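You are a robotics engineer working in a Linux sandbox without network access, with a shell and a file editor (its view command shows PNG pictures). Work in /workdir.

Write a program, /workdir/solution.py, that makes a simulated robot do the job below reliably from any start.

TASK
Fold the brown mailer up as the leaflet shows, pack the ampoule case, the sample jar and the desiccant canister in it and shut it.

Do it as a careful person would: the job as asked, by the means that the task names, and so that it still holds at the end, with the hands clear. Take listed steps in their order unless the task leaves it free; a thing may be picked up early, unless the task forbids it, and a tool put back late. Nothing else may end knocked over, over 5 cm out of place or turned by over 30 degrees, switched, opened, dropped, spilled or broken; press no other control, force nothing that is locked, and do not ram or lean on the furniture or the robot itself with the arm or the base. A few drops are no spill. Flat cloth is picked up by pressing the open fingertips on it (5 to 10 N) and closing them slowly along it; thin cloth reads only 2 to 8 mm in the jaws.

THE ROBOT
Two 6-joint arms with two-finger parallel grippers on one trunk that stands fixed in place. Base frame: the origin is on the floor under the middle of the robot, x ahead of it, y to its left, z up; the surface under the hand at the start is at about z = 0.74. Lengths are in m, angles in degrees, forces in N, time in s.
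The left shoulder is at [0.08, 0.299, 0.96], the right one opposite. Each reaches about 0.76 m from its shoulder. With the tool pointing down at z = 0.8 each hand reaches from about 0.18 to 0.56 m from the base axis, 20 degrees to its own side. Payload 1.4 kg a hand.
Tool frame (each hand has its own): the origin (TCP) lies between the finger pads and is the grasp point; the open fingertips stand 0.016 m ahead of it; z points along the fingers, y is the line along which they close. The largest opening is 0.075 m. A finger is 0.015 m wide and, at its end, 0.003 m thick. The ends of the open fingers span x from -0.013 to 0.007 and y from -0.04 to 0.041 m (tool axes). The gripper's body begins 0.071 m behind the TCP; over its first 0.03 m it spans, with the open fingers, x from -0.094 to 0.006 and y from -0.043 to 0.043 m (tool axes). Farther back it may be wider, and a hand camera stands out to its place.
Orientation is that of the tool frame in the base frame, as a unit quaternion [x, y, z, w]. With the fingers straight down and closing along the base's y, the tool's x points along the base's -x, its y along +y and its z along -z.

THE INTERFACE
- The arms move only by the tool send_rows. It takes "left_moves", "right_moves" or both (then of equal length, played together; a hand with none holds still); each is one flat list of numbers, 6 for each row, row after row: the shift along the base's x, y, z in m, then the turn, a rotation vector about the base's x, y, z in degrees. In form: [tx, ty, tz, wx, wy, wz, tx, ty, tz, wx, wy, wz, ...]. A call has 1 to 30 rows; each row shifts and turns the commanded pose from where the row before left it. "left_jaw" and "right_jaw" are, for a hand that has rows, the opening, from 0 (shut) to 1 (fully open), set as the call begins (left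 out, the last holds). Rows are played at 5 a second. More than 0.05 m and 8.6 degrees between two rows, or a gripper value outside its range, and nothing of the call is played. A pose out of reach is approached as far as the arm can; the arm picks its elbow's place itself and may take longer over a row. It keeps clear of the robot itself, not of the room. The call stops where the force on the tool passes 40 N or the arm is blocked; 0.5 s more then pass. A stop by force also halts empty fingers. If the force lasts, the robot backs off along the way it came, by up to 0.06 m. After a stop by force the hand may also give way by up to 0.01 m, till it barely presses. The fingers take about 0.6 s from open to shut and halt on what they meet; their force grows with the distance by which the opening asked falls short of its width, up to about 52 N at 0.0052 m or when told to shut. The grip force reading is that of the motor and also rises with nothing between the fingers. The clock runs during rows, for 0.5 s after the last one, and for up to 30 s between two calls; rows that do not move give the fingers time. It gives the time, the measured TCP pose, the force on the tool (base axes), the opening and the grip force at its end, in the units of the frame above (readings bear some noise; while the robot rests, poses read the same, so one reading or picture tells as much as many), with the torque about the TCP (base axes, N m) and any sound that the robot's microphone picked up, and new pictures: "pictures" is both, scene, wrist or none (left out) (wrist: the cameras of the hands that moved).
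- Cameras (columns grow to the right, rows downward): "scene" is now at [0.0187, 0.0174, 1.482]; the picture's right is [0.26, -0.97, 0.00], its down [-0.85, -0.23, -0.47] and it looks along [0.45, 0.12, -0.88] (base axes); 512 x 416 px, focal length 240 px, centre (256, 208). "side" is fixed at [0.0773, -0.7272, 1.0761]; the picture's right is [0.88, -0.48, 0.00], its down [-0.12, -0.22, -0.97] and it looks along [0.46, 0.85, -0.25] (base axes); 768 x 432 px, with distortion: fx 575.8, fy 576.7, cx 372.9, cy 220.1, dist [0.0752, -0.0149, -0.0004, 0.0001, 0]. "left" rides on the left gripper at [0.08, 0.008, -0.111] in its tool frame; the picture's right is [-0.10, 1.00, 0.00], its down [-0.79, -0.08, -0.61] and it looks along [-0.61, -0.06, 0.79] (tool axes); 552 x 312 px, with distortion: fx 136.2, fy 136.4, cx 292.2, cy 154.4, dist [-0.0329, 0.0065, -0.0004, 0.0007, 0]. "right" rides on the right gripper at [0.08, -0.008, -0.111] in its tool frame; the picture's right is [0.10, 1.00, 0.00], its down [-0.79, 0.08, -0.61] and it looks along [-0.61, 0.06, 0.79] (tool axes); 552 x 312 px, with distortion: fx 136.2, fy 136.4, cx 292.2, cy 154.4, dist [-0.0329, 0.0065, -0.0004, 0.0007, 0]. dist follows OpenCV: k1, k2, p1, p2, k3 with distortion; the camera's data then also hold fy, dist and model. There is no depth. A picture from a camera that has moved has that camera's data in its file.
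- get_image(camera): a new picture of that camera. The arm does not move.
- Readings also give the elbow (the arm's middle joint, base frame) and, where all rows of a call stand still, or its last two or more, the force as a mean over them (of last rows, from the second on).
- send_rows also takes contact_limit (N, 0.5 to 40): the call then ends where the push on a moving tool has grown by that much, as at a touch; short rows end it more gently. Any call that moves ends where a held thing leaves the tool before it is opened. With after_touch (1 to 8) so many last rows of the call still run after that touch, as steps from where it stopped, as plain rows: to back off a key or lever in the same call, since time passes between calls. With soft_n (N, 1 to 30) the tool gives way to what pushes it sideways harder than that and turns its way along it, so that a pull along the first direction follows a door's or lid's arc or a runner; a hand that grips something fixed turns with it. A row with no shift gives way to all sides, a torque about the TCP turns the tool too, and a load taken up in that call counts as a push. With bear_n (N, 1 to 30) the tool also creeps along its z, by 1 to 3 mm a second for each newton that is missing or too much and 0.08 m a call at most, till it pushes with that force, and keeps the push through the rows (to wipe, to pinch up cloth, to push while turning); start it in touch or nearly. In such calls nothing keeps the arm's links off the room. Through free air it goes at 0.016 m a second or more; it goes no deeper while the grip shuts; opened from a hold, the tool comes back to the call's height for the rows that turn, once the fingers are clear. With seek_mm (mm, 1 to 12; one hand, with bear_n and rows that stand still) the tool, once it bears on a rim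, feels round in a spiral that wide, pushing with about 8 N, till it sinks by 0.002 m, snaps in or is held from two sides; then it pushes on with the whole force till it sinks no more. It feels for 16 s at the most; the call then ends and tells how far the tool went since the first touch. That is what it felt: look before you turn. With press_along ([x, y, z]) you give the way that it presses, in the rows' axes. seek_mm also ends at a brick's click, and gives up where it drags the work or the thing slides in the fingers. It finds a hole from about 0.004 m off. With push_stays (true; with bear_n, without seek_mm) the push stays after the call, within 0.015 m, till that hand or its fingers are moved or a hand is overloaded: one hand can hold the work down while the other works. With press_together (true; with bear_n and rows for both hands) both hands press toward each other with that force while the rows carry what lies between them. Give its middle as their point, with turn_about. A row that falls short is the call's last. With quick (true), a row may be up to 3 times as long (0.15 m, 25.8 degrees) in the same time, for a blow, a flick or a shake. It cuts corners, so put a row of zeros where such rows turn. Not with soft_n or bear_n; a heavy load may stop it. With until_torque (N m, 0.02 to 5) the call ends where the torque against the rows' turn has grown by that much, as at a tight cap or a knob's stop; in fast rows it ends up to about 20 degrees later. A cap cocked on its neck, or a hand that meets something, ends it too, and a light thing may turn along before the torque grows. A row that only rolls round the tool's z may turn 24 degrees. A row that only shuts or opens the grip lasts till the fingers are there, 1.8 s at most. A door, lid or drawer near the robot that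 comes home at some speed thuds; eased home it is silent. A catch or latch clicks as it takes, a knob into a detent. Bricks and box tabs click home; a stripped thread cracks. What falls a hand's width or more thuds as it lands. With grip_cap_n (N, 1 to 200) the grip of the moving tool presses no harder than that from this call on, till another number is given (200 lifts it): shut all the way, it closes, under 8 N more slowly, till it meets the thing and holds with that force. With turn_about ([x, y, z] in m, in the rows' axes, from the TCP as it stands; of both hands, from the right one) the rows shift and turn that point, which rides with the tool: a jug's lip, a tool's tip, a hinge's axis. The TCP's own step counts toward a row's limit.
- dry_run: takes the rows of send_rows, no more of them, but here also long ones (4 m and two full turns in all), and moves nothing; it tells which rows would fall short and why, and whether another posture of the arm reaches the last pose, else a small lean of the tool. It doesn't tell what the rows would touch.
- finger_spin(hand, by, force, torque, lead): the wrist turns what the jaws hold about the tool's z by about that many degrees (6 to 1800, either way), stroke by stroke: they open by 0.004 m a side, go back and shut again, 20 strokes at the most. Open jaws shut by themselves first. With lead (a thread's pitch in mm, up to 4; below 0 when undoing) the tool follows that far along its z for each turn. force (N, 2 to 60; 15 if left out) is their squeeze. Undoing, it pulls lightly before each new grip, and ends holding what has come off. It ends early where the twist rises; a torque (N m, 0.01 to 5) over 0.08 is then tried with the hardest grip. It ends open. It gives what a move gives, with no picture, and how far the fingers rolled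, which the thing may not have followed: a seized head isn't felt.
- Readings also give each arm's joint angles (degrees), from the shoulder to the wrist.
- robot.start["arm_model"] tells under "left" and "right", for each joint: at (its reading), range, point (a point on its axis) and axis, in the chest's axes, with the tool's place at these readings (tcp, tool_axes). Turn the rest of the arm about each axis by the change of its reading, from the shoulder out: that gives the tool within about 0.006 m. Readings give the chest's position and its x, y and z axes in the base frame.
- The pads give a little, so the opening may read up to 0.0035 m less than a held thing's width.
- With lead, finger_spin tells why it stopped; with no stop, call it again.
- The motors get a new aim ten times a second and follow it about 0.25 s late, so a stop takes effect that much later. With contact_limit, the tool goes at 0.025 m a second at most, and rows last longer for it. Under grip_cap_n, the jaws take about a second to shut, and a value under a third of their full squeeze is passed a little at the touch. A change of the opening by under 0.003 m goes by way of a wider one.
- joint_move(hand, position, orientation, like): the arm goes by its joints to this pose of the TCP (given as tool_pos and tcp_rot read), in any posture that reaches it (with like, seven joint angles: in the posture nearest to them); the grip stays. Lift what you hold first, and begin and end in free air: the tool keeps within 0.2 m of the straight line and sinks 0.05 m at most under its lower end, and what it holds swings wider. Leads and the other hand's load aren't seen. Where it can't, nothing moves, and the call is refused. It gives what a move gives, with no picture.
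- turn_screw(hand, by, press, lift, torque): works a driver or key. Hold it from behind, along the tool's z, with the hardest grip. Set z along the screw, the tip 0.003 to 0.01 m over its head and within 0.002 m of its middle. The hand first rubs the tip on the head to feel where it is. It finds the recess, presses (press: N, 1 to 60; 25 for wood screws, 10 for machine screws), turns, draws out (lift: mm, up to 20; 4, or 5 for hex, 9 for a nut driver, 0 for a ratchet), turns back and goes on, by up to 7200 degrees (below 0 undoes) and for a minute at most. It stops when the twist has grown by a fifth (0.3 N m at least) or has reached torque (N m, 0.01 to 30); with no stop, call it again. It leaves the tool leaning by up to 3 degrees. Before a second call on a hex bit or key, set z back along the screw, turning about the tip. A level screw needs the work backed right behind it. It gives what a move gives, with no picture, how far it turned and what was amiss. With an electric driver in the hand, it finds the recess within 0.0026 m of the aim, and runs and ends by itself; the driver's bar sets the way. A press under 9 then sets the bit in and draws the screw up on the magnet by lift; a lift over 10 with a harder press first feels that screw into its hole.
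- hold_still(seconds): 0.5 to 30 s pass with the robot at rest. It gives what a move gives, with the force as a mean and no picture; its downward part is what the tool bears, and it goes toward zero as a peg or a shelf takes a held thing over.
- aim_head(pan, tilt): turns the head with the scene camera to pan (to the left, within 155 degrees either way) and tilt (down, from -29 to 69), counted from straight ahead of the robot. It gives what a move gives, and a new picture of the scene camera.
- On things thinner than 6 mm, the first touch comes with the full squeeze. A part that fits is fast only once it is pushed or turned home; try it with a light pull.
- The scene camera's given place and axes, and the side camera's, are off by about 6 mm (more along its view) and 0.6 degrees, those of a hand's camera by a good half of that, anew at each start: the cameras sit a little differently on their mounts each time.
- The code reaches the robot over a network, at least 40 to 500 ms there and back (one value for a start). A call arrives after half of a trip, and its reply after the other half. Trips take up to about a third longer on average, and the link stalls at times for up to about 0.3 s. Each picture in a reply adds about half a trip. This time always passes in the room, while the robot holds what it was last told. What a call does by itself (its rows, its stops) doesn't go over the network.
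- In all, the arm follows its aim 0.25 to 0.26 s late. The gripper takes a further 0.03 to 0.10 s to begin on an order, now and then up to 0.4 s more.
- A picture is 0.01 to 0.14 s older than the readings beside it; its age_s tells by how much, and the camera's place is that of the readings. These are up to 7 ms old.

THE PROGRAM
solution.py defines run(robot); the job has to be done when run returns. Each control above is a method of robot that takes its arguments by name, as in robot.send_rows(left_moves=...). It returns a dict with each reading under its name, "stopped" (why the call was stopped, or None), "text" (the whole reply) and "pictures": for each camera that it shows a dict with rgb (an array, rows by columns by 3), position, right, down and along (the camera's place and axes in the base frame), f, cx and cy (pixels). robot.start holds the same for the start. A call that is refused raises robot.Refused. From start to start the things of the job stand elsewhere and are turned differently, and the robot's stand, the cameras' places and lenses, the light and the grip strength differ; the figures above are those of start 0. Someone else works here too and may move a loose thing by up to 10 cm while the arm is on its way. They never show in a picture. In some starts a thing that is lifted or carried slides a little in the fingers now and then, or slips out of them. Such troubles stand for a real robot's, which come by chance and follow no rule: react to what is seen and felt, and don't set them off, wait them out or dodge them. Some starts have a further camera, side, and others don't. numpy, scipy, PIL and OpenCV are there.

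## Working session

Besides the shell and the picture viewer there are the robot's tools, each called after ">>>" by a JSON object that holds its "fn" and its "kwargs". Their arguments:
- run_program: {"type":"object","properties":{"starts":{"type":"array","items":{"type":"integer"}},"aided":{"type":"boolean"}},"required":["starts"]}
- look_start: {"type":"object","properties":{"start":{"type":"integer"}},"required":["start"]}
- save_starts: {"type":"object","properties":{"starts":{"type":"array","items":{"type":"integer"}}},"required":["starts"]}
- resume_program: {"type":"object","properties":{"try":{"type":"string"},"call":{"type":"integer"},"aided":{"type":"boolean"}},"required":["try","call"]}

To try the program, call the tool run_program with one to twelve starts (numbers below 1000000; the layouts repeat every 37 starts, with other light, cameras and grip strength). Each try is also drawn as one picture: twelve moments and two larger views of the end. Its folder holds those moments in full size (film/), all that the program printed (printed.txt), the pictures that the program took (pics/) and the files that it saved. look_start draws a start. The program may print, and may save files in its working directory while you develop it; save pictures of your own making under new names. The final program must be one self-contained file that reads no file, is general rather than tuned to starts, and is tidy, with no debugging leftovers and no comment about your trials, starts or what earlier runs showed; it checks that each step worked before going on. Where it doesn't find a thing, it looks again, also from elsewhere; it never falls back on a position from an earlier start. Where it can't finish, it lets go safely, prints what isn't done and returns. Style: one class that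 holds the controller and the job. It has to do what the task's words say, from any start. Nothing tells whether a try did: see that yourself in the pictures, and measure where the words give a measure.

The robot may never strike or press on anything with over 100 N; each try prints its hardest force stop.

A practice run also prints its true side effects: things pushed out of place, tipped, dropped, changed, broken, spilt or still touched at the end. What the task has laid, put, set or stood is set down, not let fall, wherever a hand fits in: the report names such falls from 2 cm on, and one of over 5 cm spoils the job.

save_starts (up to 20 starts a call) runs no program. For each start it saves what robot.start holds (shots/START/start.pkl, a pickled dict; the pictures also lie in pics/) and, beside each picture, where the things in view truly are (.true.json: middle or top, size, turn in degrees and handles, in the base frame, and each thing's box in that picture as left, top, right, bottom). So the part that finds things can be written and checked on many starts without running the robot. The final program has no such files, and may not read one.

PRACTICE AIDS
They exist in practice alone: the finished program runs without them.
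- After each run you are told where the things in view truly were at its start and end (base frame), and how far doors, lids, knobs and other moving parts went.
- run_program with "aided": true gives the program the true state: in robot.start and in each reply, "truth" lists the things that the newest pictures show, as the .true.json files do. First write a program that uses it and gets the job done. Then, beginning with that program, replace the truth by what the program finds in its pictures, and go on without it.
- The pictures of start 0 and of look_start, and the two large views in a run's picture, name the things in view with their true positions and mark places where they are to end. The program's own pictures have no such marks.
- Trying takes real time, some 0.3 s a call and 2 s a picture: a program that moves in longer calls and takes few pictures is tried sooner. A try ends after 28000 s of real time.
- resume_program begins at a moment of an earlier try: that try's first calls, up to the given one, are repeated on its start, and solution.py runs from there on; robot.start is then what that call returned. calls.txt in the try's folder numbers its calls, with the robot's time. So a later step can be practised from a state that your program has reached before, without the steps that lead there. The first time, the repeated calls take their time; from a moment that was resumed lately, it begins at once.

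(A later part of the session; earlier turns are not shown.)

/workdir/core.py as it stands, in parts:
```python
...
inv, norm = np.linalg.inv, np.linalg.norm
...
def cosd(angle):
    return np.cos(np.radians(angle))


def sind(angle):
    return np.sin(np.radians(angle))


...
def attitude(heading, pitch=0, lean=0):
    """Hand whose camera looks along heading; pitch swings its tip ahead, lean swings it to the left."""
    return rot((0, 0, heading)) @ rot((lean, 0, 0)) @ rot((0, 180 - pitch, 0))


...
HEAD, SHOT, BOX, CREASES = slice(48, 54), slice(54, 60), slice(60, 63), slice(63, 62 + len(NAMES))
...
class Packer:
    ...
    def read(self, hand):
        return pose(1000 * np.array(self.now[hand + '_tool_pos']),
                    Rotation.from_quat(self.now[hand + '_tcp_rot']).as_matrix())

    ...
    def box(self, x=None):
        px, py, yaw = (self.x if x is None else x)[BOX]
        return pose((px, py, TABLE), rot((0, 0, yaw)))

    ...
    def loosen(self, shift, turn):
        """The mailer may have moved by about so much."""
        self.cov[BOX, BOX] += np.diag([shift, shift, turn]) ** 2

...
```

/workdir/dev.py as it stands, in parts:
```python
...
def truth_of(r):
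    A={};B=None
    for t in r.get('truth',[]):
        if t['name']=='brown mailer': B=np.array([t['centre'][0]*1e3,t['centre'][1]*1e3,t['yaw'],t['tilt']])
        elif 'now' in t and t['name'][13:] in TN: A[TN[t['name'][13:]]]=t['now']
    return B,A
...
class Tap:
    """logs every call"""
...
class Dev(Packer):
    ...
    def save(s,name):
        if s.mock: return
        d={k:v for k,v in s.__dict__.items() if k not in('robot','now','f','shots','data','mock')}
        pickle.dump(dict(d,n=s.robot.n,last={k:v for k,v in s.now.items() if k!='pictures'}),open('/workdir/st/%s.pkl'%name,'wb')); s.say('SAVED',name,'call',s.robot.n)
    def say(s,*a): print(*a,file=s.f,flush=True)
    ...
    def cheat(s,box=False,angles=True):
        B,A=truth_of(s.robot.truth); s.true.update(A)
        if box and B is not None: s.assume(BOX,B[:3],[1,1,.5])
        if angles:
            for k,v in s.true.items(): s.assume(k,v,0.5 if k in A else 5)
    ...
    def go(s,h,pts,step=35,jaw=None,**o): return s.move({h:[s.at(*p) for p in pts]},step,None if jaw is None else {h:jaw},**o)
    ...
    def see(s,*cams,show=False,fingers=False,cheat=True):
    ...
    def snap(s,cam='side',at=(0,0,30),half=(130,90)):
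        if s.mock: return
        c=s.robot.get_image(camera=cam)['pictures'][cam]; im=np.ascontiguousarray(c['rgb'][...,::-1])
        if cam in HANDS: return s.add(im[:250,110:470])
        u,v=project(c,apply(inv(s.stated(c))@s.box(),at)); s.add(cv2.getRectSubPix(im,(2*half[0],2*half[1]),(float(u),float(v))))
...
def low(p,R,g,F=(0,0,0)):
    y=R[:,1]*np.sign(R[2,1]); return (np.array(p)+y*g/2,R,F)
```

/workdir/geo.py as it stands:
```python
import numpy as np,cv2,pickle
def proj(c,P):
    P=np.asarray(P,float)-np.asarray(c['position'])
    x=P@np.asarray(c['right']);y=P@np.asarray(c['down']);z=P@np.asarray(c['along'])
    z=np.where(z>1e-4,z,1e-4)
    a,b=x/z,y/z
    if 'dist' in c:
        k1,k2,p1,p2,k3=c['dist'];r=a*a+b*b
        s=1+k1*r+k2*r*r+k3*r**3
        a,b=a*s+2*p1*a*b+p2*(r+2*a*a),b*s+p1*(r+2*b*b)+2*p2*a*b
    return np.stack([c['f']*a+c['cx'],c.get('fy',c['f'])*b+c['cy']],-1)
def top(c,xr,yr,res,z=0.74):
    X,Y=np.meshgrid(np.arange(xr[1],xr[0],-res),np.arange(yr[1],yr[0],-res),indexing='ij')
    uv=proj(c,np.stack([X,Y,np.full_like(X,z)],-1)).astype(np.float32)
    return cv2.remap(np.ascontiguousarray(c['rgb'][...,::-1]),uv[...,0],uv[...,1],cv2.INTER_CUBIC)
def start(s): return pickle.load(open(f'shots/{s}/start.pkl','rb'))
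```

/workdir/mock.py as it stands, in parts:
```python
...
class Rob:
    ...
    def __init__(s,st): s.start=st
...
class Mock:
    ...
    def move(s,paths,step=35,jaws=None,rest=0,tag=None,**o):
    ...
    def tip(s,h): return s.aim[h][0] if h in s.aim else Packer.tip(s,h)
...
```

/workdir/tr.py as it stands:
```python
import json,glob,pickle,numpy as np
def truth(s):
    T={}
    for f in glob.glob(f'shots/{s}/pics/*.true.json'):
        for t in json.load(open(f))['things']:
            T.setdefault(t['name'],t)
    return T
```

>>> {"fn": "run_program", "kwargs": {"starts": [36], "aided": true}}

```text
start 36: the program ran to its end; ended at 19 s after 14 calls; force stops 0; side effects: sample box is still touched; picture: runs/015_start36/film.png
truly, at the start (base frame, m): brown mailer middle [0.416, 0.098, 0.741], turned -179.0 degrees; ampoule case middle [0.468, -0.249, 0.749], turned -117.0 degrees; brown mailer inside top [0.416, 0.094, 0.743], turned -179.0 degrees; sample jar middle [0.409, 0.336, 0.752], turned 157.0 degrees; desiccant canister middle [0.53, 0.244, 0.748], turned 15.0 degrees; brown mailer right lid wing middle [0.314, -0.068, 0.741], turned to 0.0 degrees (shut 90.0, open 0.0); brown mailer lid middle [0.417, -0.067, 0.741], turned to -0.0 degrees (shut 90.0, open 0.0); brown mailer tuck flap middle [0.418, -0.144, 0.741], turned to -0.0 degrees (shut 90.0, open 0.0); brown mailer right back ear middle [0.303, 0.015, 0.741], turned to 0.0 degrees (shut 90.0, open 0.0); brown mailer back wall middle [0.416, 0.015, 0.741], turned to -0.0 degrees (shut 90.0, open 0.0); brown mailer right front ear middle [0.301, 0.178, 0.741], turned to -0.0 degrees (shut 90.0, open 0.0); brown mailer right outer wall middle [0.293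, 0.097, 0.741], turned to -0.0 degrees (shut 90.0, open 0.0); brown mailer right wall top middle [0.261, 0.096, 0.741], turned to -0.0 degrees (shut 90.0, open 0.0); brown mailer right inner wall middle [0.229, 0.096, 0.741], turned to -0.0 degrees (shut 90.0, open 0.0); brown mailer left lid wing middle [0.52, -0.066, 0.741], turned to 0.0 degrees (shut 90.0, open 0.0); brown mailer front wall middle [0.415, 0.18, 0.741], turned to 0.0 degrees (shut 90.0, open 0.0)
truly, at the end (base frame, m): brown mailer middle [0.416, 0.098, 0.741], turned -179.0 degrees; ampoule case middle [0.468, -0.249, 0.749], turned -117.0 degrees; brown mailer inside top [0.416, 0.094, 0.743], turned -179.0 degrees; sample jar middle [0.409, 0.336, 0.752], turned 157.0 degrees; desiccant canister middle [0.53, 0.244, 0.748], turned 15.0 degrees; brown mailer back wall middle [0.416, 0.015, 0.741], turned to 0.0 degrees (shut 90.0, open 0.0); brown mailer front wall middle [0.415, 0.181, 0.742], turned to 1.1 degrees (shut 90.0, open 0.0); brown mailer right outer wall middle [0.293, 0.097, 0.741], turned to 0.0 degrees (shut 90.0, open 0.0); brown mailer right back ear middle [0.303, 0.015, 0.741], turned to 0.0 degrees (shut 90.0, open 0.0); brown mailer right front ear middle [0.301, 0.179, 0.742], turned to 0.0 degrees (shut 90.0, open 0.0); brown mailer right wall top middle [0.261, 0.097, 0.742], turned to -0.0 degrees (shut 90.0, open 0.0); brown mailer lid middle [0.417, -0.066, 0.742], turned to -0.0 degrees (shut 90.0, open 0.0); brown mailer left back ear middle [0.53, 0.017, 0.742], turned to 0.0 degrees (shut 90.0, open 0.0); brown mailer right lid wing middle [0.314, -0.068, 0.742], turned to 0.0 degrees (shut 90.0, open 0.0); brown mailer left outer wall middle [0.538, 0.099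, 0.741], turned to 0.0 degrees (shut 90.0, open 0.0); brown mailer right inner wall middle [0.229, 0.096, 0.742], turned to -0.0 degrees (shut 90.0, open 0.0)
truly, parts that move: brown mailer right lid wing turns from 90 (shut) to 0 (open) degrees: 0 at the start, 0 to 0 on the way, 0 at the end; brown mailer lid turns from 90 (shut) to 0 (open) degrees: -0 at the start, -0 to -0 on the way, -0 at the end; brown mailer tuck flap turns from 90 (shut) to 0 (open) degrees: -0 at the start, -0 to -0 on the way, -0 at the end; brown mailer right back ear turns from 90 (shut) to 0 (open) degrees: 0 at the start, 0 to 0 on the way, 0 at the end; brown mailer back wall turns from 90 (shut) to 0 (open) degrees: -0 at the start, -0 to -0 on the way, 0 at the end; brown mailer right front ear turns from 90 (shut) to 0 (open) degrees: -0 at the start, -0 to -0 on the way, 0 at the end; brown mailer right outer wall turns from 90 (shut) to 0 (open) degrees: -0 at the start, -0 to -0 on the way, 0 at the end; brown mailer right wall top turns from 90 (shut) to 0 (open) degrees: -0 at the start, -0 to -0 on the way, -0 at the end
```

```bash
cd /workdir && cat v/last.txt
```

```text
  see scene 291 241 [ 415.9   98.1 -179.2]
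1 cal L [  31.7 -110.1  132. ] e [ 1.7 -0.1  2. ] F [4.6 0.4 0.5] g75.1 M416,98,-179/0  
1 cal R [ 28.9 120.  130.1] e [-1.1  0.   0.1] F [ 4.6  2.3 -0.9] g74.8 M416,98,-179/0  
  see left 252 221 [ 416.    97.9 -179.2]
  see right 260 209 [ 415.8   97.9 -179.3]
2 cal L [-20.4 -62.1  60.6] e [-0.4 -2.1  0.6] F [7.4 1.6 1.5] g75.1 M416,98,-179/0  
2 cal R [-19.1 231.6  61.5] e [0.9 1.6 1.5] F [ 3.2 -0.4  0.7] g74.8 M416,98,-179/0  
  see left 217 182 [ 415.9   97.9 -179.4]
  see right 241 212 [ 415.8   97.8 -179.4]
3 cal L [  29.1 -118.2   49.9] e [-0.9  0.8 -0.1] F [-3.6 -0.8 -1.2] g75.1 M416,98,-179/0  
3 cal R [33.9 21.6 48.1] e [ 3.9  3.6 -1.9] F [4.8 3.3 0.7] g74.8 M416,98,-179/0  
  see left 247 177 [ 415.8   97.7 -179.3]
  see right 189 122 [ 415.8   97.6 -179.2]
4 near L [  29.8 -112.9   14.3] e [-0.2 -0.5  0.3] F [ 0.2 -0.4  1.3] g11.7 M416,98,-179/0  
4 near R [31.6 19.3  4.2] e [ 1.6  1.3 -0.3] F [0.4 1.2 1. ] g0.1 M416,98,-179/0  
5 press R [34.6 21.4 -2.4] e [ 4.6  3.4 -6.9] F [-0.3  1.3 19.9] g0.1 M416,98,-179/0  
SAVED a0 call 5
6 down L [  31.4 -113.7    1.9] e [ 1.4 -1.3 -1.2] F [-0.5 -0.4  6.1] g11.6 M416,98,-179/0  
7 in L [  31.2 -108.1    2. ] e [ 1.2 -2.7 -1.1] F [ 4.1 -2.8  4.1] g11.8 M416,98,-179/0  
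8 push L [  31.3 -101.8    3.2] e [1.3 3.6 0.2] F [ 0.3 -8.   0.1] g12.3 M416,98,-179/0  
9 lift L [ 33.3 -76.6  19.8] e [ 3.3 27.9  6.8] F [ 0.4 -0.7 -1.6] g11.5 M416,98,-179/0 front=1 
10 lift L [ 32.5 -71.   34.6] e [ 2.5 26.7  3.1] F [ 2.7  0.2 -0.8] g11.5 M416,98,-179/0 front=1 
11 lift L [ 34.4 -65.   41.3] e [ 4.4 20.  -5.5] F [ 0.5  0.1 -2.3] g11.5 M416,98,-179/0 front=1 
13 off L [  30.  -130.6   40.7] e [ 0.  -0.6  0.7] F [1.1 0.1 1.1] g11.5 M416,98,-179/0 front=1 
  see left 245 160 [ 415.8   97.6 -179.2]
SAVED a1 call 14
```

View /workdir/v/last.png

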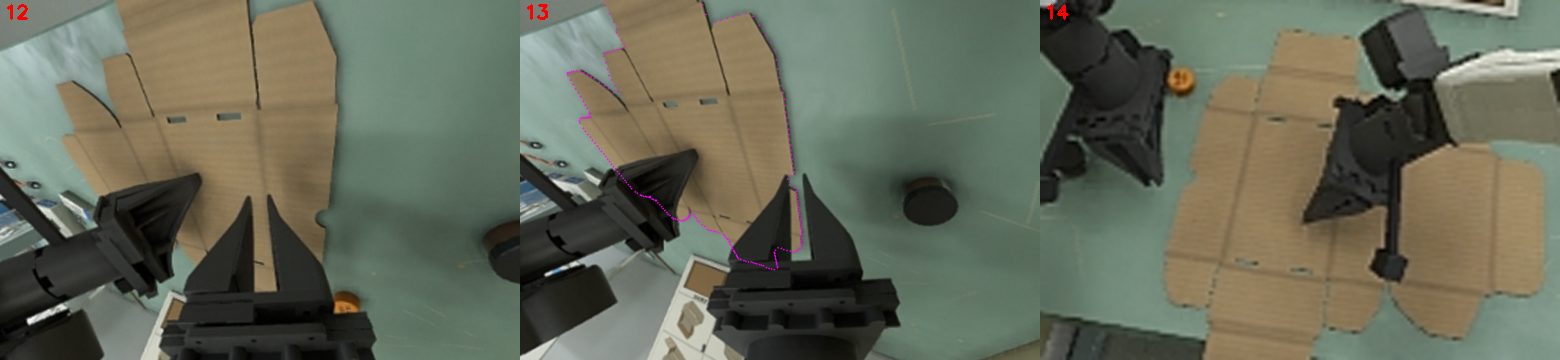

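```bash
cd /workdir && cat > exp.py <<'EOF'
from dev import *
STATE='/workdir/st/a0.pkl'
U=30
A=lambda lean,pitch=0,head=0:attitude(180+head,pitch,lean)
def main(P):
    for lean,g,f in((-20,12,8),(-5,0,12),(-10,25,16)):
        Rl=A(lean); off=0 if g else -3
        P.say('--',lean,g,f)
        def arc(a,f,t): return low((U,-54-57*cosd(a)+off,0.5+57*sind(a)),Rl,g,(0,f*cosd(a)+t*sind(a),-f*sind(a)+t*cosd(a)))
        P.go('left',[low((U,-119+off,15),Rl,g)],jaw=g)
        P.go('left',[low((U,-118+off,1),Rl,g,(0,0,-1))],step=6)
        P.go('left',[arc(0,3,-1)],step=4,tag='in')
        P.go('left',[arc(0,f,-1)],tag='push')
        for a,t in((1,0),(2,1),(4,1.5),(7,2),(11,2.5),(16,3),(24,3),(35,3)):
            P.go('left',[arc(a,f,t)],tag='lift%d'%a)
            if P.true.get('front',0)<3 and a>=7 : break
            P.cheat()
        P.go('left',[arc(a,0,0),((U,-130,30),Rl)],tag='off'); P.cheat()
        if P.true['front']>8: break
EOF
python mock.py 36
```

```text
time 32
```

>>> {"fn": "resume_program", "kwargs": {"try": "015_start36", "call": 5, "aided": true}}

```text
start 36: the program crashed; ended at 11 s after 0 calls; force stops 0; side effects: sample box is still touched; picture: runs/016_start36/film.png
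truly, at the start (base frame, m): brown mailer middle [0.416, 0.098, 0.741], turned -179.0 degrees; ampoule case middle [0.468, -0.249, 0.749], turned -117.0 degrees; brown mailer inside top [0.416, 0.094, 0.743], turned -179.0 degrees; sample jar middle [0.409, 0.336, 0.752], turned 157.0 degrees; desiccant canister middle [0.53, 0.244, 0.748], turned 15.0 degrees; brown mailer right lid wing middle [0.314, -0.068, 0.741], turned to 0.0 degrees (shut 90.0, open 0.0); brown mailer lid middle [0.417, -0.067, 0.741], turned to -0.0 degrees (shut 90.0, open 0.0); brown mailer tuck flap middle [0.418, -0.144, 0.741], turned to -0.0 degrees (shut 90.0, open 0.0); brown mailer right back ear middle [0.303, 0.015, 0.741], turned to 0.0 degrees (shut 90.0, open 0.0); brown mailer back wall middle [0.416, 0.015, 0.741], turned to -0.0 degrees (shut 90.0, open 0.0); brown mailer right front ear middle [0.301, 0.178, 0.741], turned to -0.0 degrees (shut 90.0, open 0.0); brown mailer right outer wall middle [0.293, 0.097, 0.741], turned to -0.0 degrees (shut 90.0, open 0.0); brown mailer right wall top middle [0.261, 0.096, 0.741], turned to -0.0 degrees (shut 90.0, open 0.0); brown mailer right inner wall middle [0.229, 0.096, 0.741], turned to -0.0 degrees (shut 90.0, open 0.0); brown mailer left lid wing middle [0.52, -0.066, 0.741], turned to 0.0 degrees (shut 90.0, open 0.0); brown mailer front wall middle [0.415, 0.18, 0.741], turned to 0.0 degrees (shut 90.0, open 0.0)
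truly, at the end (base frame, m): brown mailer middle [0.416, 0.098, 0.741], turned -179.0 degrees; ampoule case middle [0.468, -0.249, 0.749], turned -117.0 degrees; brown mailer inside top [0.416, 0.094, 0.743], turned -179.0 degrees; sample jar middle [0.409, 0.336, 0.752], turned 157.0 degrees; desiccant canister middle [0.53, 0.244, 0.748], turned 15.0 degrees; brown mailer front wall middle [0.415, 0.18, 0.741], turned to 0.0 degrees (shut 90.0, open 0.0); brown mailer back wall middle [0.416, 0.015, 0.741], turned to 0.0 degrees (shut 90.0, open 0.0); brown mailer right front ear middle [0.301, 0.178, 0.741], turned to 0.0 degrees (shut 90.0, open 0.0); brown mailer right outer wall middle [0.293, 0.096, 0.741], turned to 0.0 degrees (shut 90.0, open 0.0); brown mailer right back ear middle [0.303, 0.015, 0.741], turned to 0.0 degrees (shut 90.0, open 0.0); brown mailer right wall top middle [0.261, 0.096, 0.742], turned to -0.0 degrees (shut 90.0, open 0.0); brown mailer lid middle [0.417, -0.067, 0.742], turned to -0.0 degrees (shut 90.0, open 0.0); brown mailer left front ear middle [0.528, 0.18, 0.742], turned to 0.0 degrees (shut 90.0, open 0.0); brown mailer left back ear middle [0.53, 0.017, 0.741], turned to 0.0 degrees (shut 90.0, open 0.0); brown mailer left outer wall middle [0.538, 0.099, 0.741], turned to 0.0 degrees (shut 90.0, open 0.0); brown mailer right lid wing middle [0.314, -0.068, 0.742], turned to 0.0 degrees (shut 90.0, open 0.0)
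truly, parts that move: brown mailer right lid wing turns from 90 (shut) to 0 (open) degrees: 0 at the start, 0 to 0 on the way, 0 at the end; brown mailer lid turns from 90 (shut) to 0 (open) degrees: -0 at the start, -0 to -0 on the way, -0 at the end; brown mailer tuck flap turns from 90 (shut) to 0 (open) degrees: -0 at the start, -0 to -0 on the way, -0 at the end; brown mailer right back ear turns from 90 (shut) to 0 (open) degrees: 0 at the start, 0 to 0 on the way, 0 at the end; brown mailer back wall turns from 90 (shut) to 0 (open) degrees: -0 at the start, -0 to -0 on the way, 0 at the end; brown mailer right front ear turns from 90 (shut) to 0 (open) degrees: -0 at the start, -0 to -0 on the way, 0 at the end; brown mailer right outer wall turns from 90 (shut) to 0 (open) degrees: -0 at the start, -0 to -0 on the way, 0 at the end; brown mailer right wall top turns from 90 (shut) to 0 (open) degrees: -0 at the start, -0 to -0 on the way, -0 at the end
Traceback (most recent call last):
  File "solution.py", line 5, in run
    P=getattr(exp,'Exp',dev.Dev)(robot,exp.STATE)
  File "/workdir/dev.py", line 30, in __init__
    super().__init__(Tap(robot)); s.mock=getattr(robot,'mock',None) is True; s.f=open('out.txt','w'); s.shots=[]; s.data=[]; s.true={}
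    ~~~~~~~~~~~~~~~~^^^^^^^^^^^^
  File "/workdir/core.py", line 222, in __init__
    self.mount = {h: inv(self.read(h)) @ self.stated(self.now['pictures'][h]) for h in HANDS}
                                                     ~~~~~~~~~~~~~~~~~~~~^^^
KeyError: 'left'
```

```bash
cd /workdir && cat v/last.txt
```

```text
  see scene 291 241 [ 415.9   98.1 -179.2]
1 cal L [  31.7 -110.1  132. ] e [ 1.7 -0.1  2. ] F [4.6 0.4 0.5] g75.1 M416,98,-179/0  
1 cal R [ 28.9 120.  130.1] e [-1.1  0.   0.1] F [ 4.6  2.3 -0.9] g74.8 M416,98,-179/0  
  see left 252 221 [ 416.    97.9 -179.2]
  see right 260 209 [ 415.8   97.9 -179.3]
2 cal L [-20.4 -62.1  60.6] e [-0.4 -2.1  0.6] F [7.4 1.6 1.5] g75.1 M416,98,-179/0  
2 cal R [-19.1 231.6  61.5] e [0.9 1.6 1.5] F [ 3.2 -0.4  0.7] g74.8 M416,98,-179/0  
  see left 217 182 [ 415.9   97.9 -179.4]
  see right 241 212 [ 415.8   97.8 -179.4]
3 cal L [  29.1 -118.2   49.9] e [-0.9  0.8 -0.1] F [-3.6 -0.8 -1.2] g75.1 M416,98,-179/0  
3 cal R [33.9 21.6 48.1] e [ 3.9  3.6 -1.9] F [4.8 3.3 0.7] g74.8 M416,98,-179/0  
  see left 247 177 [ 415.8   97.7 -179.3]
  see right 189 122 [ 415.8   97.6 -179.2]
4 near L [  29.8 -112.9   14.3] e [-0.2 -0.5  0.3] F [ 0.2 -0.4  1.3] g11.7 M416,98,-179/0  
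4 near R [31.6 19.3  4.2] e [ 1.6  1.3 -0.3] F [0.4 1.2 1. ] g0.1 M416,98,-179/0  
5 press R [34.6 21.4 -2.4] e [ 4.6  3.4 -6.9] F [-0.3  1.3 19.9] g0.1 M416,98,-179/0  
SAVED a0 call 5
6 down L [  31.4 -113.7    1.9] e [ 1.4 -1.3 -1.2] F [-0.5 -0.4  6.1] g11.6 M416,98,-179/0  
7 in L [  31.2 -108.1    2. ] e [ 1.2 -2.7 -1.1] F [ 4.1 -2.8  4.1] g11.8 M416,98,-179/0  
8 push L [  31.3 -101.8    3.2] e [1.3 3.6 0.2] F [ 0.3 -8.   0.1] g12.3 M416,98,-179/0  
9 lift L [ 33.3 -76.6  19.8] e [ 3.3 27.9  6.8] F [ 0.4 -0.7 -1.6] g11.5 M416,98,-179/0 front=1 
10 lift L [ 32.5 -71.   34.6] e [ 2.5 26.7  3.1] F [ 2.7  0.2 -0.8] g11.5 M416,98,-179/0 front=1 
11 lift L [ 34.4 -65.   41.3] e [ 4.4 20.  -5.5] F [ 0.5  0.1 -2.3] g11.5 M416,98,-179/0 front=1 
13 off L [  30.  -130.6   40.7] e [ 0.  -0.6  0.7] F [1.1 0.1 1.1] g11.5 M416,98,-179/0 front=1 
  see left 245 160 [ 415.8   97.6 -179.2]
SAVED a1 call 14
```

```bash
cd /workdir && python - <<'EOF'
s=open('dev.py').read()
s=s.replace("        super().__init__(Tap(robot)); s.mock","        if state: s.robot=Tap(robot); s.now=robot.start\n        else: super().__init__(Tap(robot))\n        s.mock")
open('dev.py','w').write(s)
EOF
python mock.py 36
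```

```text
time 32
```

>>> {"fn": "resume_program", "kwargs": {"try": "015_start36", "call": 5, "aided": true}}

```text
start 36: the program ran to its end; ended at 44 s after 35 calls; force stops 0; side effects: sample box is still touched; picture: runs/017_start36/film.png
truly, at the start (base frame, m): brown mailer middle [0.416, 0.098, 0.741], turned -179.0 degrees; ampoule case middle [0.468, -0.249, 0.749], turned -117.0 degrees; brown mailer inside top [0.416, 0.094, 0.743], turned -179.0 degrees; sample jar middle [0.409, 0.336, 0.752], turned 157.0 degrees; desiccant canister middle [0.53, 0.244, 0.748], turned 15.0 degrees; brown mailer right lid wing middle [0.314, -0.068, 0.741], turned to 0.0 degrees (shut 90.0, open 0.0); brown mailer lid middle [0.417, -0.067, 0.741], turned to -0.0 degrees (shut 90.0, open 0.0); brown mailer tuck flap middle [0.418, -0.144, 0.741], turned to -0.0 degrees (shut 90.0, open 0.0); brown mailer right back ear middle [0.303, 0.015, 0.741], turned to 0.0 degrees (shut 90.0, open 0.0); brown mailer back wall middle [0.416, 0.015, 0.741], turned to -0.0 degrees (shut 90.0, open 0.0); brown mailer right front ear middle [0.301, 0.178, 0.741], turned to -0.0 degrees (shut 90.0, open 0.0); brown mailer right outer wall middle [0.293, 0.097, 0.741], turned to -0.0 degrees (shut 90.0, open 0.0); brown mailer right wall top middle [0.261, 0.096, 0.741], turned to -0.0 degrees (shut 90.0, open 0.0); brown mailer right inner wall middle [0.229, 0.096, 0.741], turned to -0.0 degrees (shut 90.0, open 0.0); brown mailer left lid wing middle [0.52, -0.066, 0.741], turned to 0.0 degrees (shut 90.0, open 0.0); brown mailer front wall middle [0.415, 0.18, 0.741], turned to 0.0 degrees (shut 90.0, open 0.0)
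truly, at the end (base frame, m): brown mailer middle [0.415, 0.095, 0.741], turned -179.0 degrees; ampoule case middle [0.468, -0.249, 0.749], turned -117.0 degrees; brown mailer inside top [0.415, 0.091, 0.743], turned -179.0 degrees; sample jar middle [0.409, 0.336, 0.752], turned 157.0 degrees; desiccant canister middle [0.53, 0.244, 0.748], turned 15.0 degrees; brown mailer back wall middle [0.416, 0.012, 0.742], turned to 0.1 degrees (shut 90.0, open 0.0); brown mailer front wall middle [0.414, 0.178, 0.745], turned to 6.0 degrees (shut 90.0, open 0.0); brown mailer right outer wall middle [0.293, 0.093, 0.742], turned to 0.1 degrees (shut 90.0, open 0.0); brown mailer right back ear middle [0.303, 0.012, 0.742], turned to 0.1 degrees (shut 90.0, open 0.0); brown mailer right front ear middle [0.3, 0.175, 0.744], turned to 0.0 degrees (shut 90.0, open 0.0); brown mailer right wall top middle [0.26, 0.093, 0.742], turned to -0.0 degrees (shut 90.0, open 0.0); brown mailer lid middle [0.418, -0.069, 0.742], turned to -0.0 degrees (shut 90.0, open 0.0); brown mailer left back ear middle [0.53, 0.015, 0.742], turned to 0.1 degrees (shut 90.0, open 0.0); brown mailer left outer wall middle [0.538, 0.097, 0.742], turned to 0.1 degrees (shut 90.0, open 0.0); brown mailer right lid wing middle [0.315, -0.072, 0.742], turned to 0.0 degrees (shut 90.0, open 0.0); brown mailer left front ear middle [0.528, 0.178, 0.744], turned to -0.0 degrees (shut 90.0, open 0.0)
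truly, parts that move: brown mailer right lid wing turns from 90 (shut) to 0 (open) degrees: 0 at the start, 0 to 0 on the way, 0 at the end; brown mailer lid turns from 90 (shut) to 0 (open) degrees: -0 at the start, -0 to -0 on the way, -0 at the end; brown mailer tuck flap turns from 90 (shut) to 0 (open) degrees: -0 at the start, -0 to -0 on the way, -0 at the end; brown mailer right back ear turns from 90 (shut) to 0 (open) degrees: 0 at the start, 0 to 0.1 on the way, 0.1 at the end; brown mailer back wall turns from 90 (shut) to 0 (open) degrees: -0 at the start, -0 to 0.1 on the way, 0.1 at the end; brown mailer right front ear turns from 90 (shut) to 0 (open) degrees: -0 at the start, -0 to -0 on the way, 0 at the end; brown mailer right outer wall turns from 90 (shut) to 0 (open) degrees: -0 at the start, -0 to 0.1 on the way, 0.1 at the end; brown mailer right wall top turns from 90 (shut) to 0 (open) degrees: -0 at the start, -0 to -0 on the way, -0 at the end
```

```bash
cd /workdir && cat v/last.txt
```

```text
-- -20 12 8
8 in L [  31.4 -103.3    2.1] e [ 1.4  2.1 -0.4] F [ 1.3 -3.6  2.1] g11.8 M416,98,-179/0  
9 push L [  31.1 -102.2    2.5] e [ 1.1  3.2 -0.1] F [ 6.3 -7.5  1. ] g12.1 M416,98,-179/0  
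10 lift1 L [  31.2 -102.1    3.3] e [ 1.2  3.3 -0.3] F [-0.4 -6.3 -2.2] g12.1 M416,98,-179/0  
11 lift2 L [  30.6 -102.2    4.8] e [0.6 3.1 0.2] F [ 1.  -6.4 -3.4] g12.2 M416,98,-179/0 front=2 
12 lift4 L [ 34.5 -82.6  12.9] e [ 4.5 22.6  6.4] F [ 1.1 -0.2 -2.3] g11.6 M416,98,-179/0 front=1 
13 lift7 L [ 29.6 -77.8  18.6] e [-0.4 27.2  9.1] F [-0.4  0.  -2.7] g11.6 M416,98,-179/0 front=1 
14 off L [  33.5 -132.4   30.6] e [ 3.5 -2.4  0.6] F [ 1.1  0.4 -2.2] g11.6 M416,98,-179/0 front=1 
-- -5 0 12
17 in L [  30.1 -110.7   -0.6] e [ 0.1  3.3 -1.1] F [ 3.8 -4.2  2.3] g0.0 M416,98,-179/0  
18 push L [  29.7 -108.9   -0. ] e [-0.3  5.1 -0.5] F [ -1.2 -10.4   1.2] g0.0 M415,98,-179/0  
19 lift1 L [  29.8 -108.9    2.3] e [-0.2  5.1  0.8] F [ 1.5 -9.4 -1.7] g0.0 M415,98,-179/0 front=3 
20 lift2 L [  29.9 -108.5    3.1] e [-0.1  5.5  0.6] F [ 0.3 -9.8 -3.5] g0.0 M415,98,-179/0 front=3 
21 lift4 L [  29.7 -108.5    4.6] e [-0.3  5.4  0.1] F [-0.4 -9.2 -2.2] g0.0 M415,98,-179/0 front=5 
22 lift7 L [  29.6 -108.3    6.4] e [-0.4  5.3 -1. ] F [-0.3 -9.7 -3. ] g0.0 M415,97,-179/0 front=7 
23 lift11 L [  29.5 -107.7    9.4] e [-0.5  5.3 -2. ] F [-2.8 -7.8 -4.3] g0.0 M415,97,-179/0 front=10 
24 lift16 L [  29.9 -106.9   13.2] e [-0.1  4.9 -3. ] F [  1.  -10.   -3.7] g0.0 M415,97,-179/0 front=14 
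25 lift24 L [  30.2 -106.    17.5] e [ 0.2  3.1 -6.2] F [ 3.9 -9.4 -2.4] g0.0 M415,97,-179/0 front=18 
26 lift35 L [  30.  -104.5   21.3] e [ -0.   -0.8 -11.9] F [ 0.3 -7.5 -3.8] g0.0 M415,97,-179/0 front=22 
27 off L [  29.2 -129.9   28.9] e [-0.8  0.1 -1.1] F [-2.6  0.7 -1.7] g0.0 M415,97,-179/0 front=4 
-- -10 25 16
30 in L [ 30.5 -95.3   2.3] e [ 0.5  3.4 -0.4] F [ 4.1 -3.5  3.7] g25.1 M415,97,-179/0 front=4 
31 push L [ 30.1 -90.8   3.1] e [0.1 7.9 0.4] F [  0.7 -13.1  -0.6] g26.2 M415,96,-179/0 front=4 
32 lift1 L [ 30.5 -90.1   4.8] e [0.5 8.6 1.1] F [ -0.7 -11.6  -1.6] g26.1 M415,95,-179/0 front=6 
33 lift2 L [ 30.4 -90.    7. ] e [0.4 8.7 2.3] F [  0.5 -12.5  -2.6] g25.9 M415,95,-179/0 front=8 
34 lift4 L [ 30.7 -89.7   9.2] e [0.7 8.9 2.5] F [ -4.  -11.   -2.7] g25.9 M415,95,-179/0 front=10 
35 lift7 L [ 30.4 -89.1  11.5] e [0.4 9.1 1.8] F [ -0.3 -11.9  -1.4] g25.9 M415,95,-179/0 front=12 
36 lift11 L [ 30.8 -88.5  14.3] e [0.8 9.1 0.7] F [  3.  -12.7  -1. ] g26.1 M415,95,-179/0 front=15 
37 lift16 L [ 30.7 -88.2  16.8] e [ 0.7  8.3 -1.5] F [ -0.6 -11.2  -2.4] g26.1 M415,95,-179/0 front=18 
38 lift24 L [ 30.7 -87.4  18.5] e [ 0.7  6.3 -7.4] F [  0.6 -10.5  -1.9] g26.1 M415,95,-179/0 front=20 
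39 lift35 L [ 30.9 -86.2  21.4] e [  0.9   2.2 -14. ] F [ -0.4 -11.1  -2.5] g26.1 M415,95,-179/0 front=23 
40 off L [  28.6 -136.7   29.3] e [-1.4 -6.7 -0.7] F [-5.  -0.3 -2. ] g25.2 M415,95,-179/0 front=6 
```

```bash
cd /workdir
cat > exp.py <<'EOF'
from dev import *
STATE='/workdir/st/a0.pkl'
U=30
A=lambda lean,pitch=0,head=0:attitude(180+head,pitch,lean)
def arc(v0,s,a,r,R,f=0,t=0,back=0,g=0,z0=1.5):
    """s: outward direction along v"""
    e=np.array([0,s*cosd(a),sind(a)]); n=np.array([0,-s*sind(a),cosd(a)])
    return low(np.array([U,v0,z0])+r*e-back*n,R,g,-f*e+t*n)
def lift(P,h,v0,s,r,T,top=50):
    R=A(8*s); g=20
    P.go(h,[low((U,v0+s*(r+7),15),R,g)],jaw=g)
    P.go(h,[low((U,v0+s*(r+7),1),R,g,(0,0,-1))],step=6)
    P.go(h,[arc(v0,s,0,r,R,3,-1,g=g,z0=.5)],step=4,tag='in')
    P.go(h,[arc(v0,s,0,r,R,13,-1,g=g,z0=.5)]+[arc(v0,s,a,r,R,13,min(T,a*T/18),g=g,z0=.5) for a in(3,8,15,23,32,41,top)],tag='lift')
    P.go(h,[arc(v0,s,top,r+3,R,0,0,g=g),low((U,v0+s*(r+14),30),R,g)],tag='off')
def main(P):
    Rr=A(40); Rl=A(-45)
    P.go('right',[((U,18,4.5),A(35)),((U,10,20),Rr),((U,-5,12),Rr),((U,-5,4.5),Rr),((U,-5,4.5),Rr,(0,0,-18))],step=15,tag='press')
    lift(P,'left',-54,-1,57,4.5)
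    P.go('left',[((U,-122,12),Rl)],jaw=0,pictures='wrist'); P.see('left',show=True)
    P.go('left',[((U,-112,4),Rl),((U,-99,5),Rl)],step=12,tag='under')
    P.go('left',[arc(-54,-1,a,41,Rl,0,5,4) for a in range(25,71,15)],step=20,tag='fold')
    P.go('left',[arc(-54,-1,a,41,Rl,min(5,(a-70)/10),5,4) for a in range(85,131,15)],step=20,tag='fold')
    P.go('right',[((U,-5,4.5),Rr),((U,40,50),Rr)],tag='free',pictures='both'); P.see('right','scene',show=True)
    Rl=A(-30)
    P.go('left',[arc(-54,-1,a,41,Rl,3,6,4) for a in(145,160,171)]+[((U,-14,11),Rl,(0,0,-20))],step=20,tag='flat')
    P.go('right',[((U,280,50),A(8))],pictures='wrist',tag='over'); P.loosen(3,2); P.see('right',show=True)
    lift(P,'right',216.8,1,51,4.3)
    Rr=A(55)
    P.go('right',[((U,282,14),Rr)],jaw=0,pictures='both'); P.see('right','scene',show=True)
    P.save('a2')
    P.go('right',[((U,270,4),Rr),((U,256,5),Rr)],step=12,tag='under')
    for v,z in((235,45),(205,100),(165,140),(125,100),(85,52)):
        P.go('right',[((U,v,z),Rr,(0,-1,1))],step=25,tag='up')
    P.snap(half=(160,110),at=(0,30,80))
    Rr=A(45)
    P.go('right',[arc(54,1,a,45,Rr,0,5,4) for a in range(75,121,15)],step=20,tag='fold')
    P.go('right',[arc(54,1,a,45,Rr,2,7,4) for a in(135,150)],step=20,tag='fold')
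    P.snap('scene',half=(80,55))
    P.save('a3')
EOF
python mock.py 36
```

```text
fold arms=35
free arms=35
fold arms=33
time 47
```

>>> {"fn": "resume_program", "kwargs": {"try": "015_start36", "call": 5, "aided": true}}

```text
start 36: the program ran to its end; ended at 55 s after 29 calls; force stops 0; side effects: sample box is still touched; picture: runs/018_start36/film.png
truly, at the start (base frame, m): brown mailer middle [0.416, 0.098, 0.741], turned -179.0 degrees; ampoule case middle [0.468, -0.249, 0.749], turned -117.0 degrees; brown mailer inside top [0.416, 0.094, 0.743], turned -179.0 degrees; sample jar middle [0.409, 0.336, 0.752], turned 157.0 degrees; desiccant canister middle [0.53, 0.244, 0.748], turned 15.0 degrees; brown mailer right lid wing middle [0.314, -0.068, 0.741], turned to 0.0 degrees (shut 90.0, open 0.0); brown mailer lid middle [0.417, -0.067, 0.741], turned to -0.0 degrees (shut 90.0, open 0.0); brown mailer tuck flap middle [0.418, -0.144, 0.741], turned to -0.0 degrees (shut 90.0, open 0.0); brown mailer right back ear middle [0.303, 0.015, 0.741], turned to 0.0 degrees (shut 90.0, open 0.0); brown mailer back wall middle [0.416, 0.015, 0.741], turned to -0.0 degrees (shut 90.0, open 0.0); brown mailer right front ear middle [0.301, 0.178, 0.741], turned to -0.0 degrees (shut 90.0, open 0.0); brown mailer right outer wall middle [0.293, 0.097, 0.741], turned to -0.0 degrees (shut 90.0, open 0.0); brown mailer right wall top middle [0.261, 0.096, 0.741], turned to -0.0 degrees (shut 90.0, open 0.0); brown mailer right inner wall middle [0.229, 0.096, 0.741], turned to -0.0 degrees (shut 90.0, open 0.0); brown mailer left lid wing middle [0.52, -0.066, 0.741], turned to 0.0 degrees (shut 90.0, open 0.0); brown mailer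 front wall middle [0.415, 0.18, 0.741], turned to 0.0 degrees (shut 90.0, open 0.0)
truly, at the end (base frame, m): brown mailer middle [0.414, 0.098, 0.741], turned -179.0 degrees; ampoule case middle [0.468, -0.249, 0.749], turned -117.0 degrees; brown mailer inside top [0.415, 0.094, 0.743], turned -179.0 degrees; sample jar middle [0.409, 0.336, 0.752], turned 157.0 degrees; desiccant canister middle [0.53, 0.244, 0.748], turned 15.0 degrees; brown mailer back wall middle [0.416, 0.015, 0.742], turned to 0.1 degrees (shut 90.0, open 0.0); brown mailer front wall middle [0.413, 0.181, 0.742], turned to 0.1 degrees (shut 90.0, open 0.0); brown mailer right back ear middle [0.302, 0.015, 0.742], turned to 0.1 degrees (shut 90.0, open 0.0); brown mailer right front ear middle [0.3, 0.178, 0.742], turned to 0.1 degrees (shut 90.0, open 0.0); brown mailer right outer wall middle [0.292, 0.097, 0.742], turned to 0.1 degrees (shut 90.0, open 0.0); brown mailer right wall top middle [0.26, 0.096, 0.742], turned to -0.0 degrees (shut 90.0, open 0.0); brown mailer lid middle [0.417, -0.066, 0.742], turned to -0.2 degrees (shut 90.0, open 0.0); brown mailer right lid wing middle [0.314, -0.068, 0.742], turned to 0.1 degrees (shut 90.0, open 0.0); brown mailer right inner wall middle [0.228, 0.096, 0.742], turned to -0.0 degrees (shut 90.0, open 0.0); brown mailer left front ear middle [0.527, 0.182, 0.742], turned to 0.2 degrees (shut 90.0, open 0.0); brown mailer left back ear middle [0.529, 0.019, 0.742], turned to 0.0 degrees (shut 90.0, open 0.0)
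truly, parts that move: brown mailer right lid wing turns from 90 (shut) to 0 (open) degrees: 0 at the start, 0 to 0.1 on the way, 0.1 at the end; brown mailer lid turns from 90 (shut) to 0 (open) degrees: -0 at the start, -0.2 to 5.1 on the way, -0.2 at the end; brown mailer tuck flap turns from 90 (shut) to 0 (open) degrees: -0 at the start, -0 to 1 on the way, 0 at the end; brown mailer right back ear turns from 90 (shut) to 0 (open) degrees: 0 at the start, 0 to 0.1 on the way, 0.1 at the end; brown mailer back wall turns from 90 (shut) to 0 (open) degrees: -0 at the start, -0 to 3.2 on the way, 0.1 at the end; brown mailer right front ear turns from 90 (shut) to 0 (open) degrees: -0 at the start, -0 to 0.1 on the way, 0.1 at the end; brown mailer right outer wall turns from 90 (shut) to 0 (open) degrees: -0 at the start, -0 to 0.1 on the way, 0.1 at the end; brown mailer right wall top turns from 90 (shut) to 0 (open) degrees: -0 at the start, -0 to -0 on the way, -0 at the end
```

```bash
cd /workdir && cat v/last.txt
```

```text
6 press R [34.2 -3.5 -2.6] e [ 4.2  1.5 -7.1] F [-1.8  2.  19.4] g0.0 M415,99,-179/0  
9 in L [  32.4 -100.1    1.3] e [ 2.4  1.  -0.6] F [ 3.9 -4.   2.1] g19.8 M415,99,-179/0  
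10 lift L [ 28.1 -41.6  43.8] e [-1.9 39.2 -1.7] F [-1.7 -1.1 -0.7] g19.9 M415,97,-179/0  
11 off L [  28.1 -114.2   31.2] e [-1.9  0.9 -0.2] F [0.2 0.9 1.9] g19.9 M415,97,-179/0  
  see left 237 131 [ 415.8   97.6 -179.2]
13 under L [ 31.7 -99.6   3.5] e [ 1.7 -0.6 -1.5] F [-1.8 -0.4 -1.2] g0.0 M415,97,-179/0  
14 fold L [ 34.  -58.5  48. ] e [ 4.  13.3  9.4] F [-2.9 -1.4 -1.1] g0.0 M415,97,-179/0  
15 fold L [ 40.5 -37.4  14.5] e [ 10.5  -6.6 -20.9] F [ 2.5 -0.8  1.6] g0.0 M415,97,-179/0  
16 free R [30.6 40.3 48.3] e [ 0.6  0.3 -1.7] F [-3.9 -3.2 -2.1] g0.0 M415,99,-179/0  
  see right 186 108 [ 415.8   97.6 -179.2]
  see scene 291 228 [ 415.8   97.6 -179.1]
17 flat L [ 38.5 -28.6   0.8] e [  8.5 -14.6 -10.2] F [ 0.  -4.3 21.9] g0.0 M415,99,-179/0  
18 over R [ 33.6 283.5  47. ] e [ 3.6  3.5 -3. ] F [-4.9 -1.7 -2.1] g0.0 M415,99,-179/0  
  see right 233 181 [ 413.4   96.4 -178.9]
21 in R [ 30.7 254.6   1.3] e [ 0.7 -3.3 -0.6] F [-0.1  1.8  0.6] g20.1 M415,99,-179/0  
22 lift R [ 30.8 248.6  28.1] e [  0.8   8.9 -12.9] F [-1.3 10.6 -1.3] g20.7 M415,99,-179/0 back=3 lid=5 
23 off R [ 29.6 277.6  28.3] e [-0.4  5.7 -3.1] F [-3.6 -1.3  0.2] g19.8 M415,99,-179/0 tuck=1 
  see right 242 180 [ 413.2   96.3 -179. ]
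  see scene 290 260 [ 413.4   96.5 -179. ]
SAVED a2 call 24
25 under R [ 28.6 263.6   3.9] e [-1.4  7.6 -1.1] F [-4.4  8.5 -1.9] g0.0 M414,99,-179/0  
26 up R [ 33.4 234.1  46.3] e [ 3.4 -0.9  1.3] F [-2.6  0.9 -2.8] g0.0 M414,99,-179/0  
27 up R [ 32.1 204.3  99.8] e [ 2.1 -0.7 -0.2] F [-0.5 -0.7 -2.5] g0.0 M414,99,-179/0  
28 up R [ 29.5 163.  143.4] e [-0.5 -2.   3.4] F [-1.3  1.  -2.4] g0.0 M414,99,-179/0  
29 up R [ 31.4 121.8 103. ] e [ 1.4 -3.2  3. ] F [-0.4  1.1  1.6] g0.0 M414,99,-179/0  
30 up R [27.2 83.5 56.7] e [-2.8 -1.5  4.7] F [4.4 1.1 3. ] g0.0 M414,98,-179/0  
32 fold R [36.7 29.9 37. ] e [ 6.7 -5.1 -5.5] F [2.6 1.6 1.4] g0.0 M414,98,-179/0  
33 fold R [43.1 30.3  3.3] e [ 13.1  13.3 -24.2] F [3.6 3.8 4.2] g0.0 M414,98,-179/0  
SAVED a3 call 34
```

View /workdir/v/last.png

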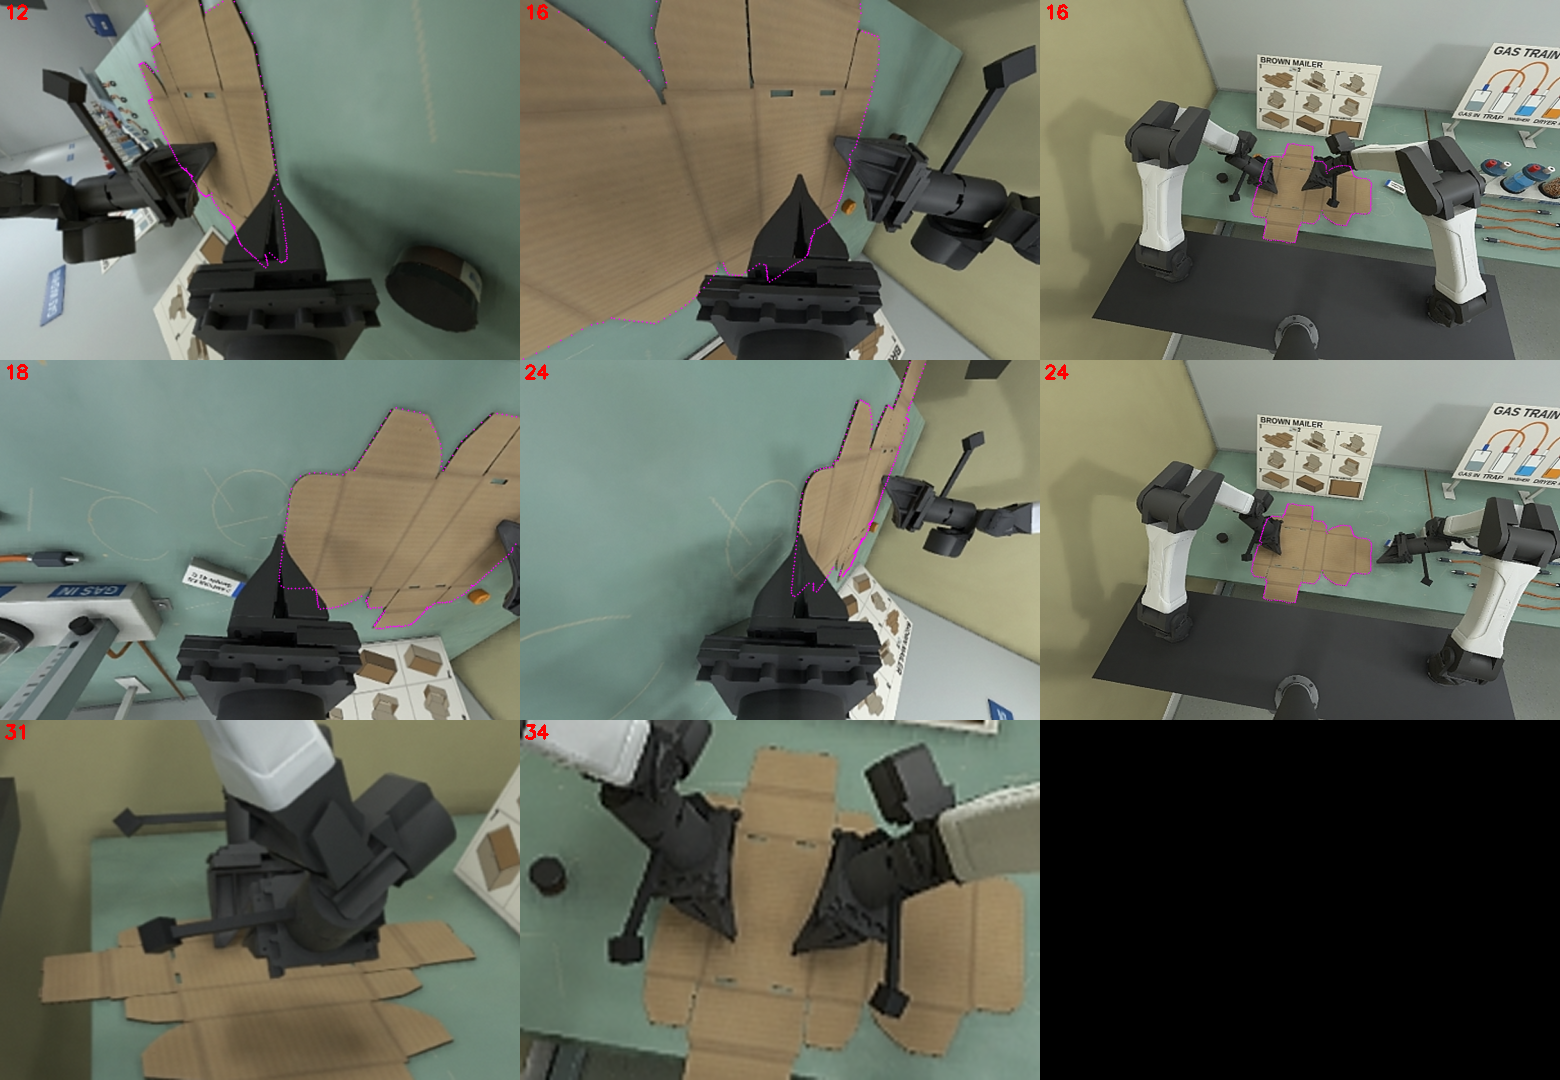

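```bash
cd /workdir && cat > exp.py <<'EOF'
from dev import *
STATE=None
def main(P):
    P.cheat(box=True); P.see('scene'); hd=180 if abs(P.x[62])>90 else 0; sg=1 if hd else -1; U=30*sg
    f,b=('left','right') if hd else ('right','left')
    A=lambda lean,pitch=0,head=0:attitude(hd+head*sg,pitch,lean*sg)
    for l,r in((((U,-110,130),A(-10)),((U,120,130),A(10))),(((-20*sg,-60,60),A(-45,10,-20)),((-20*sg,230,60),A(45,10,20))),(((U,-119,50),A(-20)),((U,18,50),A(35)))):
        P.move({f:[P.at(*l)],b:[P.at(*r)]},pictures='wrist'); P.see('left','right',fingers=True)
    P.go(b,[((U,18,12),A(35)),((U,18,4.5),A(35)),((U,18,4.5),A(35),(0,0,-22))],step=15,jaw=0)
    for lean,g,F,pitch in[(l,g,F,0) for F in(6,11) for l,g in((0,0),(8,0),(15,0),(-5,20),(0,20),(5,20),(10,20),(20,20),(30,20))]+[(5,20,9,p) for p in(-10,10,20)]:
        R=A(-lean,pitch)
        def at(v,z,Fv,Fz):
            return (np.array([U,v-(0 if g else 3),z])+R[:,1]*np.sign(R[1,1])*g/2,R,(0,Fv,Fz))
        P.go(f,[at(-119,12,0,0),at(-118,4,0,0),at(-118,0.5,0,-1),at(-114,0.5,0,-1),at(-111,0.5,3,-1)],jaw=g,step=8)
        t0=(inv(P.box())@P.tip(f))[:3,3]
        P.go(f,[at(-111,0.5,F,-1)]); t1=(inv(P.box())@P.tip(f))[:3,3]; a1=truth_of(P.now)[1].get('front',-9)
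        P.go(f,[at(-111,3,F,0.3),at(-111,7,F,1)]); t2=(inv(P.box())@P.tip(f))[:3,3]; B,a=truth_of(P.now); a=a.get('front',-9)
        P.say(lean,g,F,pitch,'in',t0[1:]-at(-111.3,0,0,0)[0][1:],'push',(t1-t0)[1:],a1,'lift',(t2-t0)[1:],'angle',a,'slip %.1f'%((t2-t0)[2]-57*sind(a)),B)
        P.go(f,[at(-113,7,0,0),at(-122,14,0,0)],pictures='wrist' if B is not None and 0 else None)
        if B is not None and not P.mock:
            if 'B0' not in locals(): B0=B; x0=P.x[BOX].copy()
            P.x[BOX][:2]=x0[:2]+(B-B0)[:2]
EOF
python mock.py 36; python mock.py 21
```

```text
time 132
time 132
```

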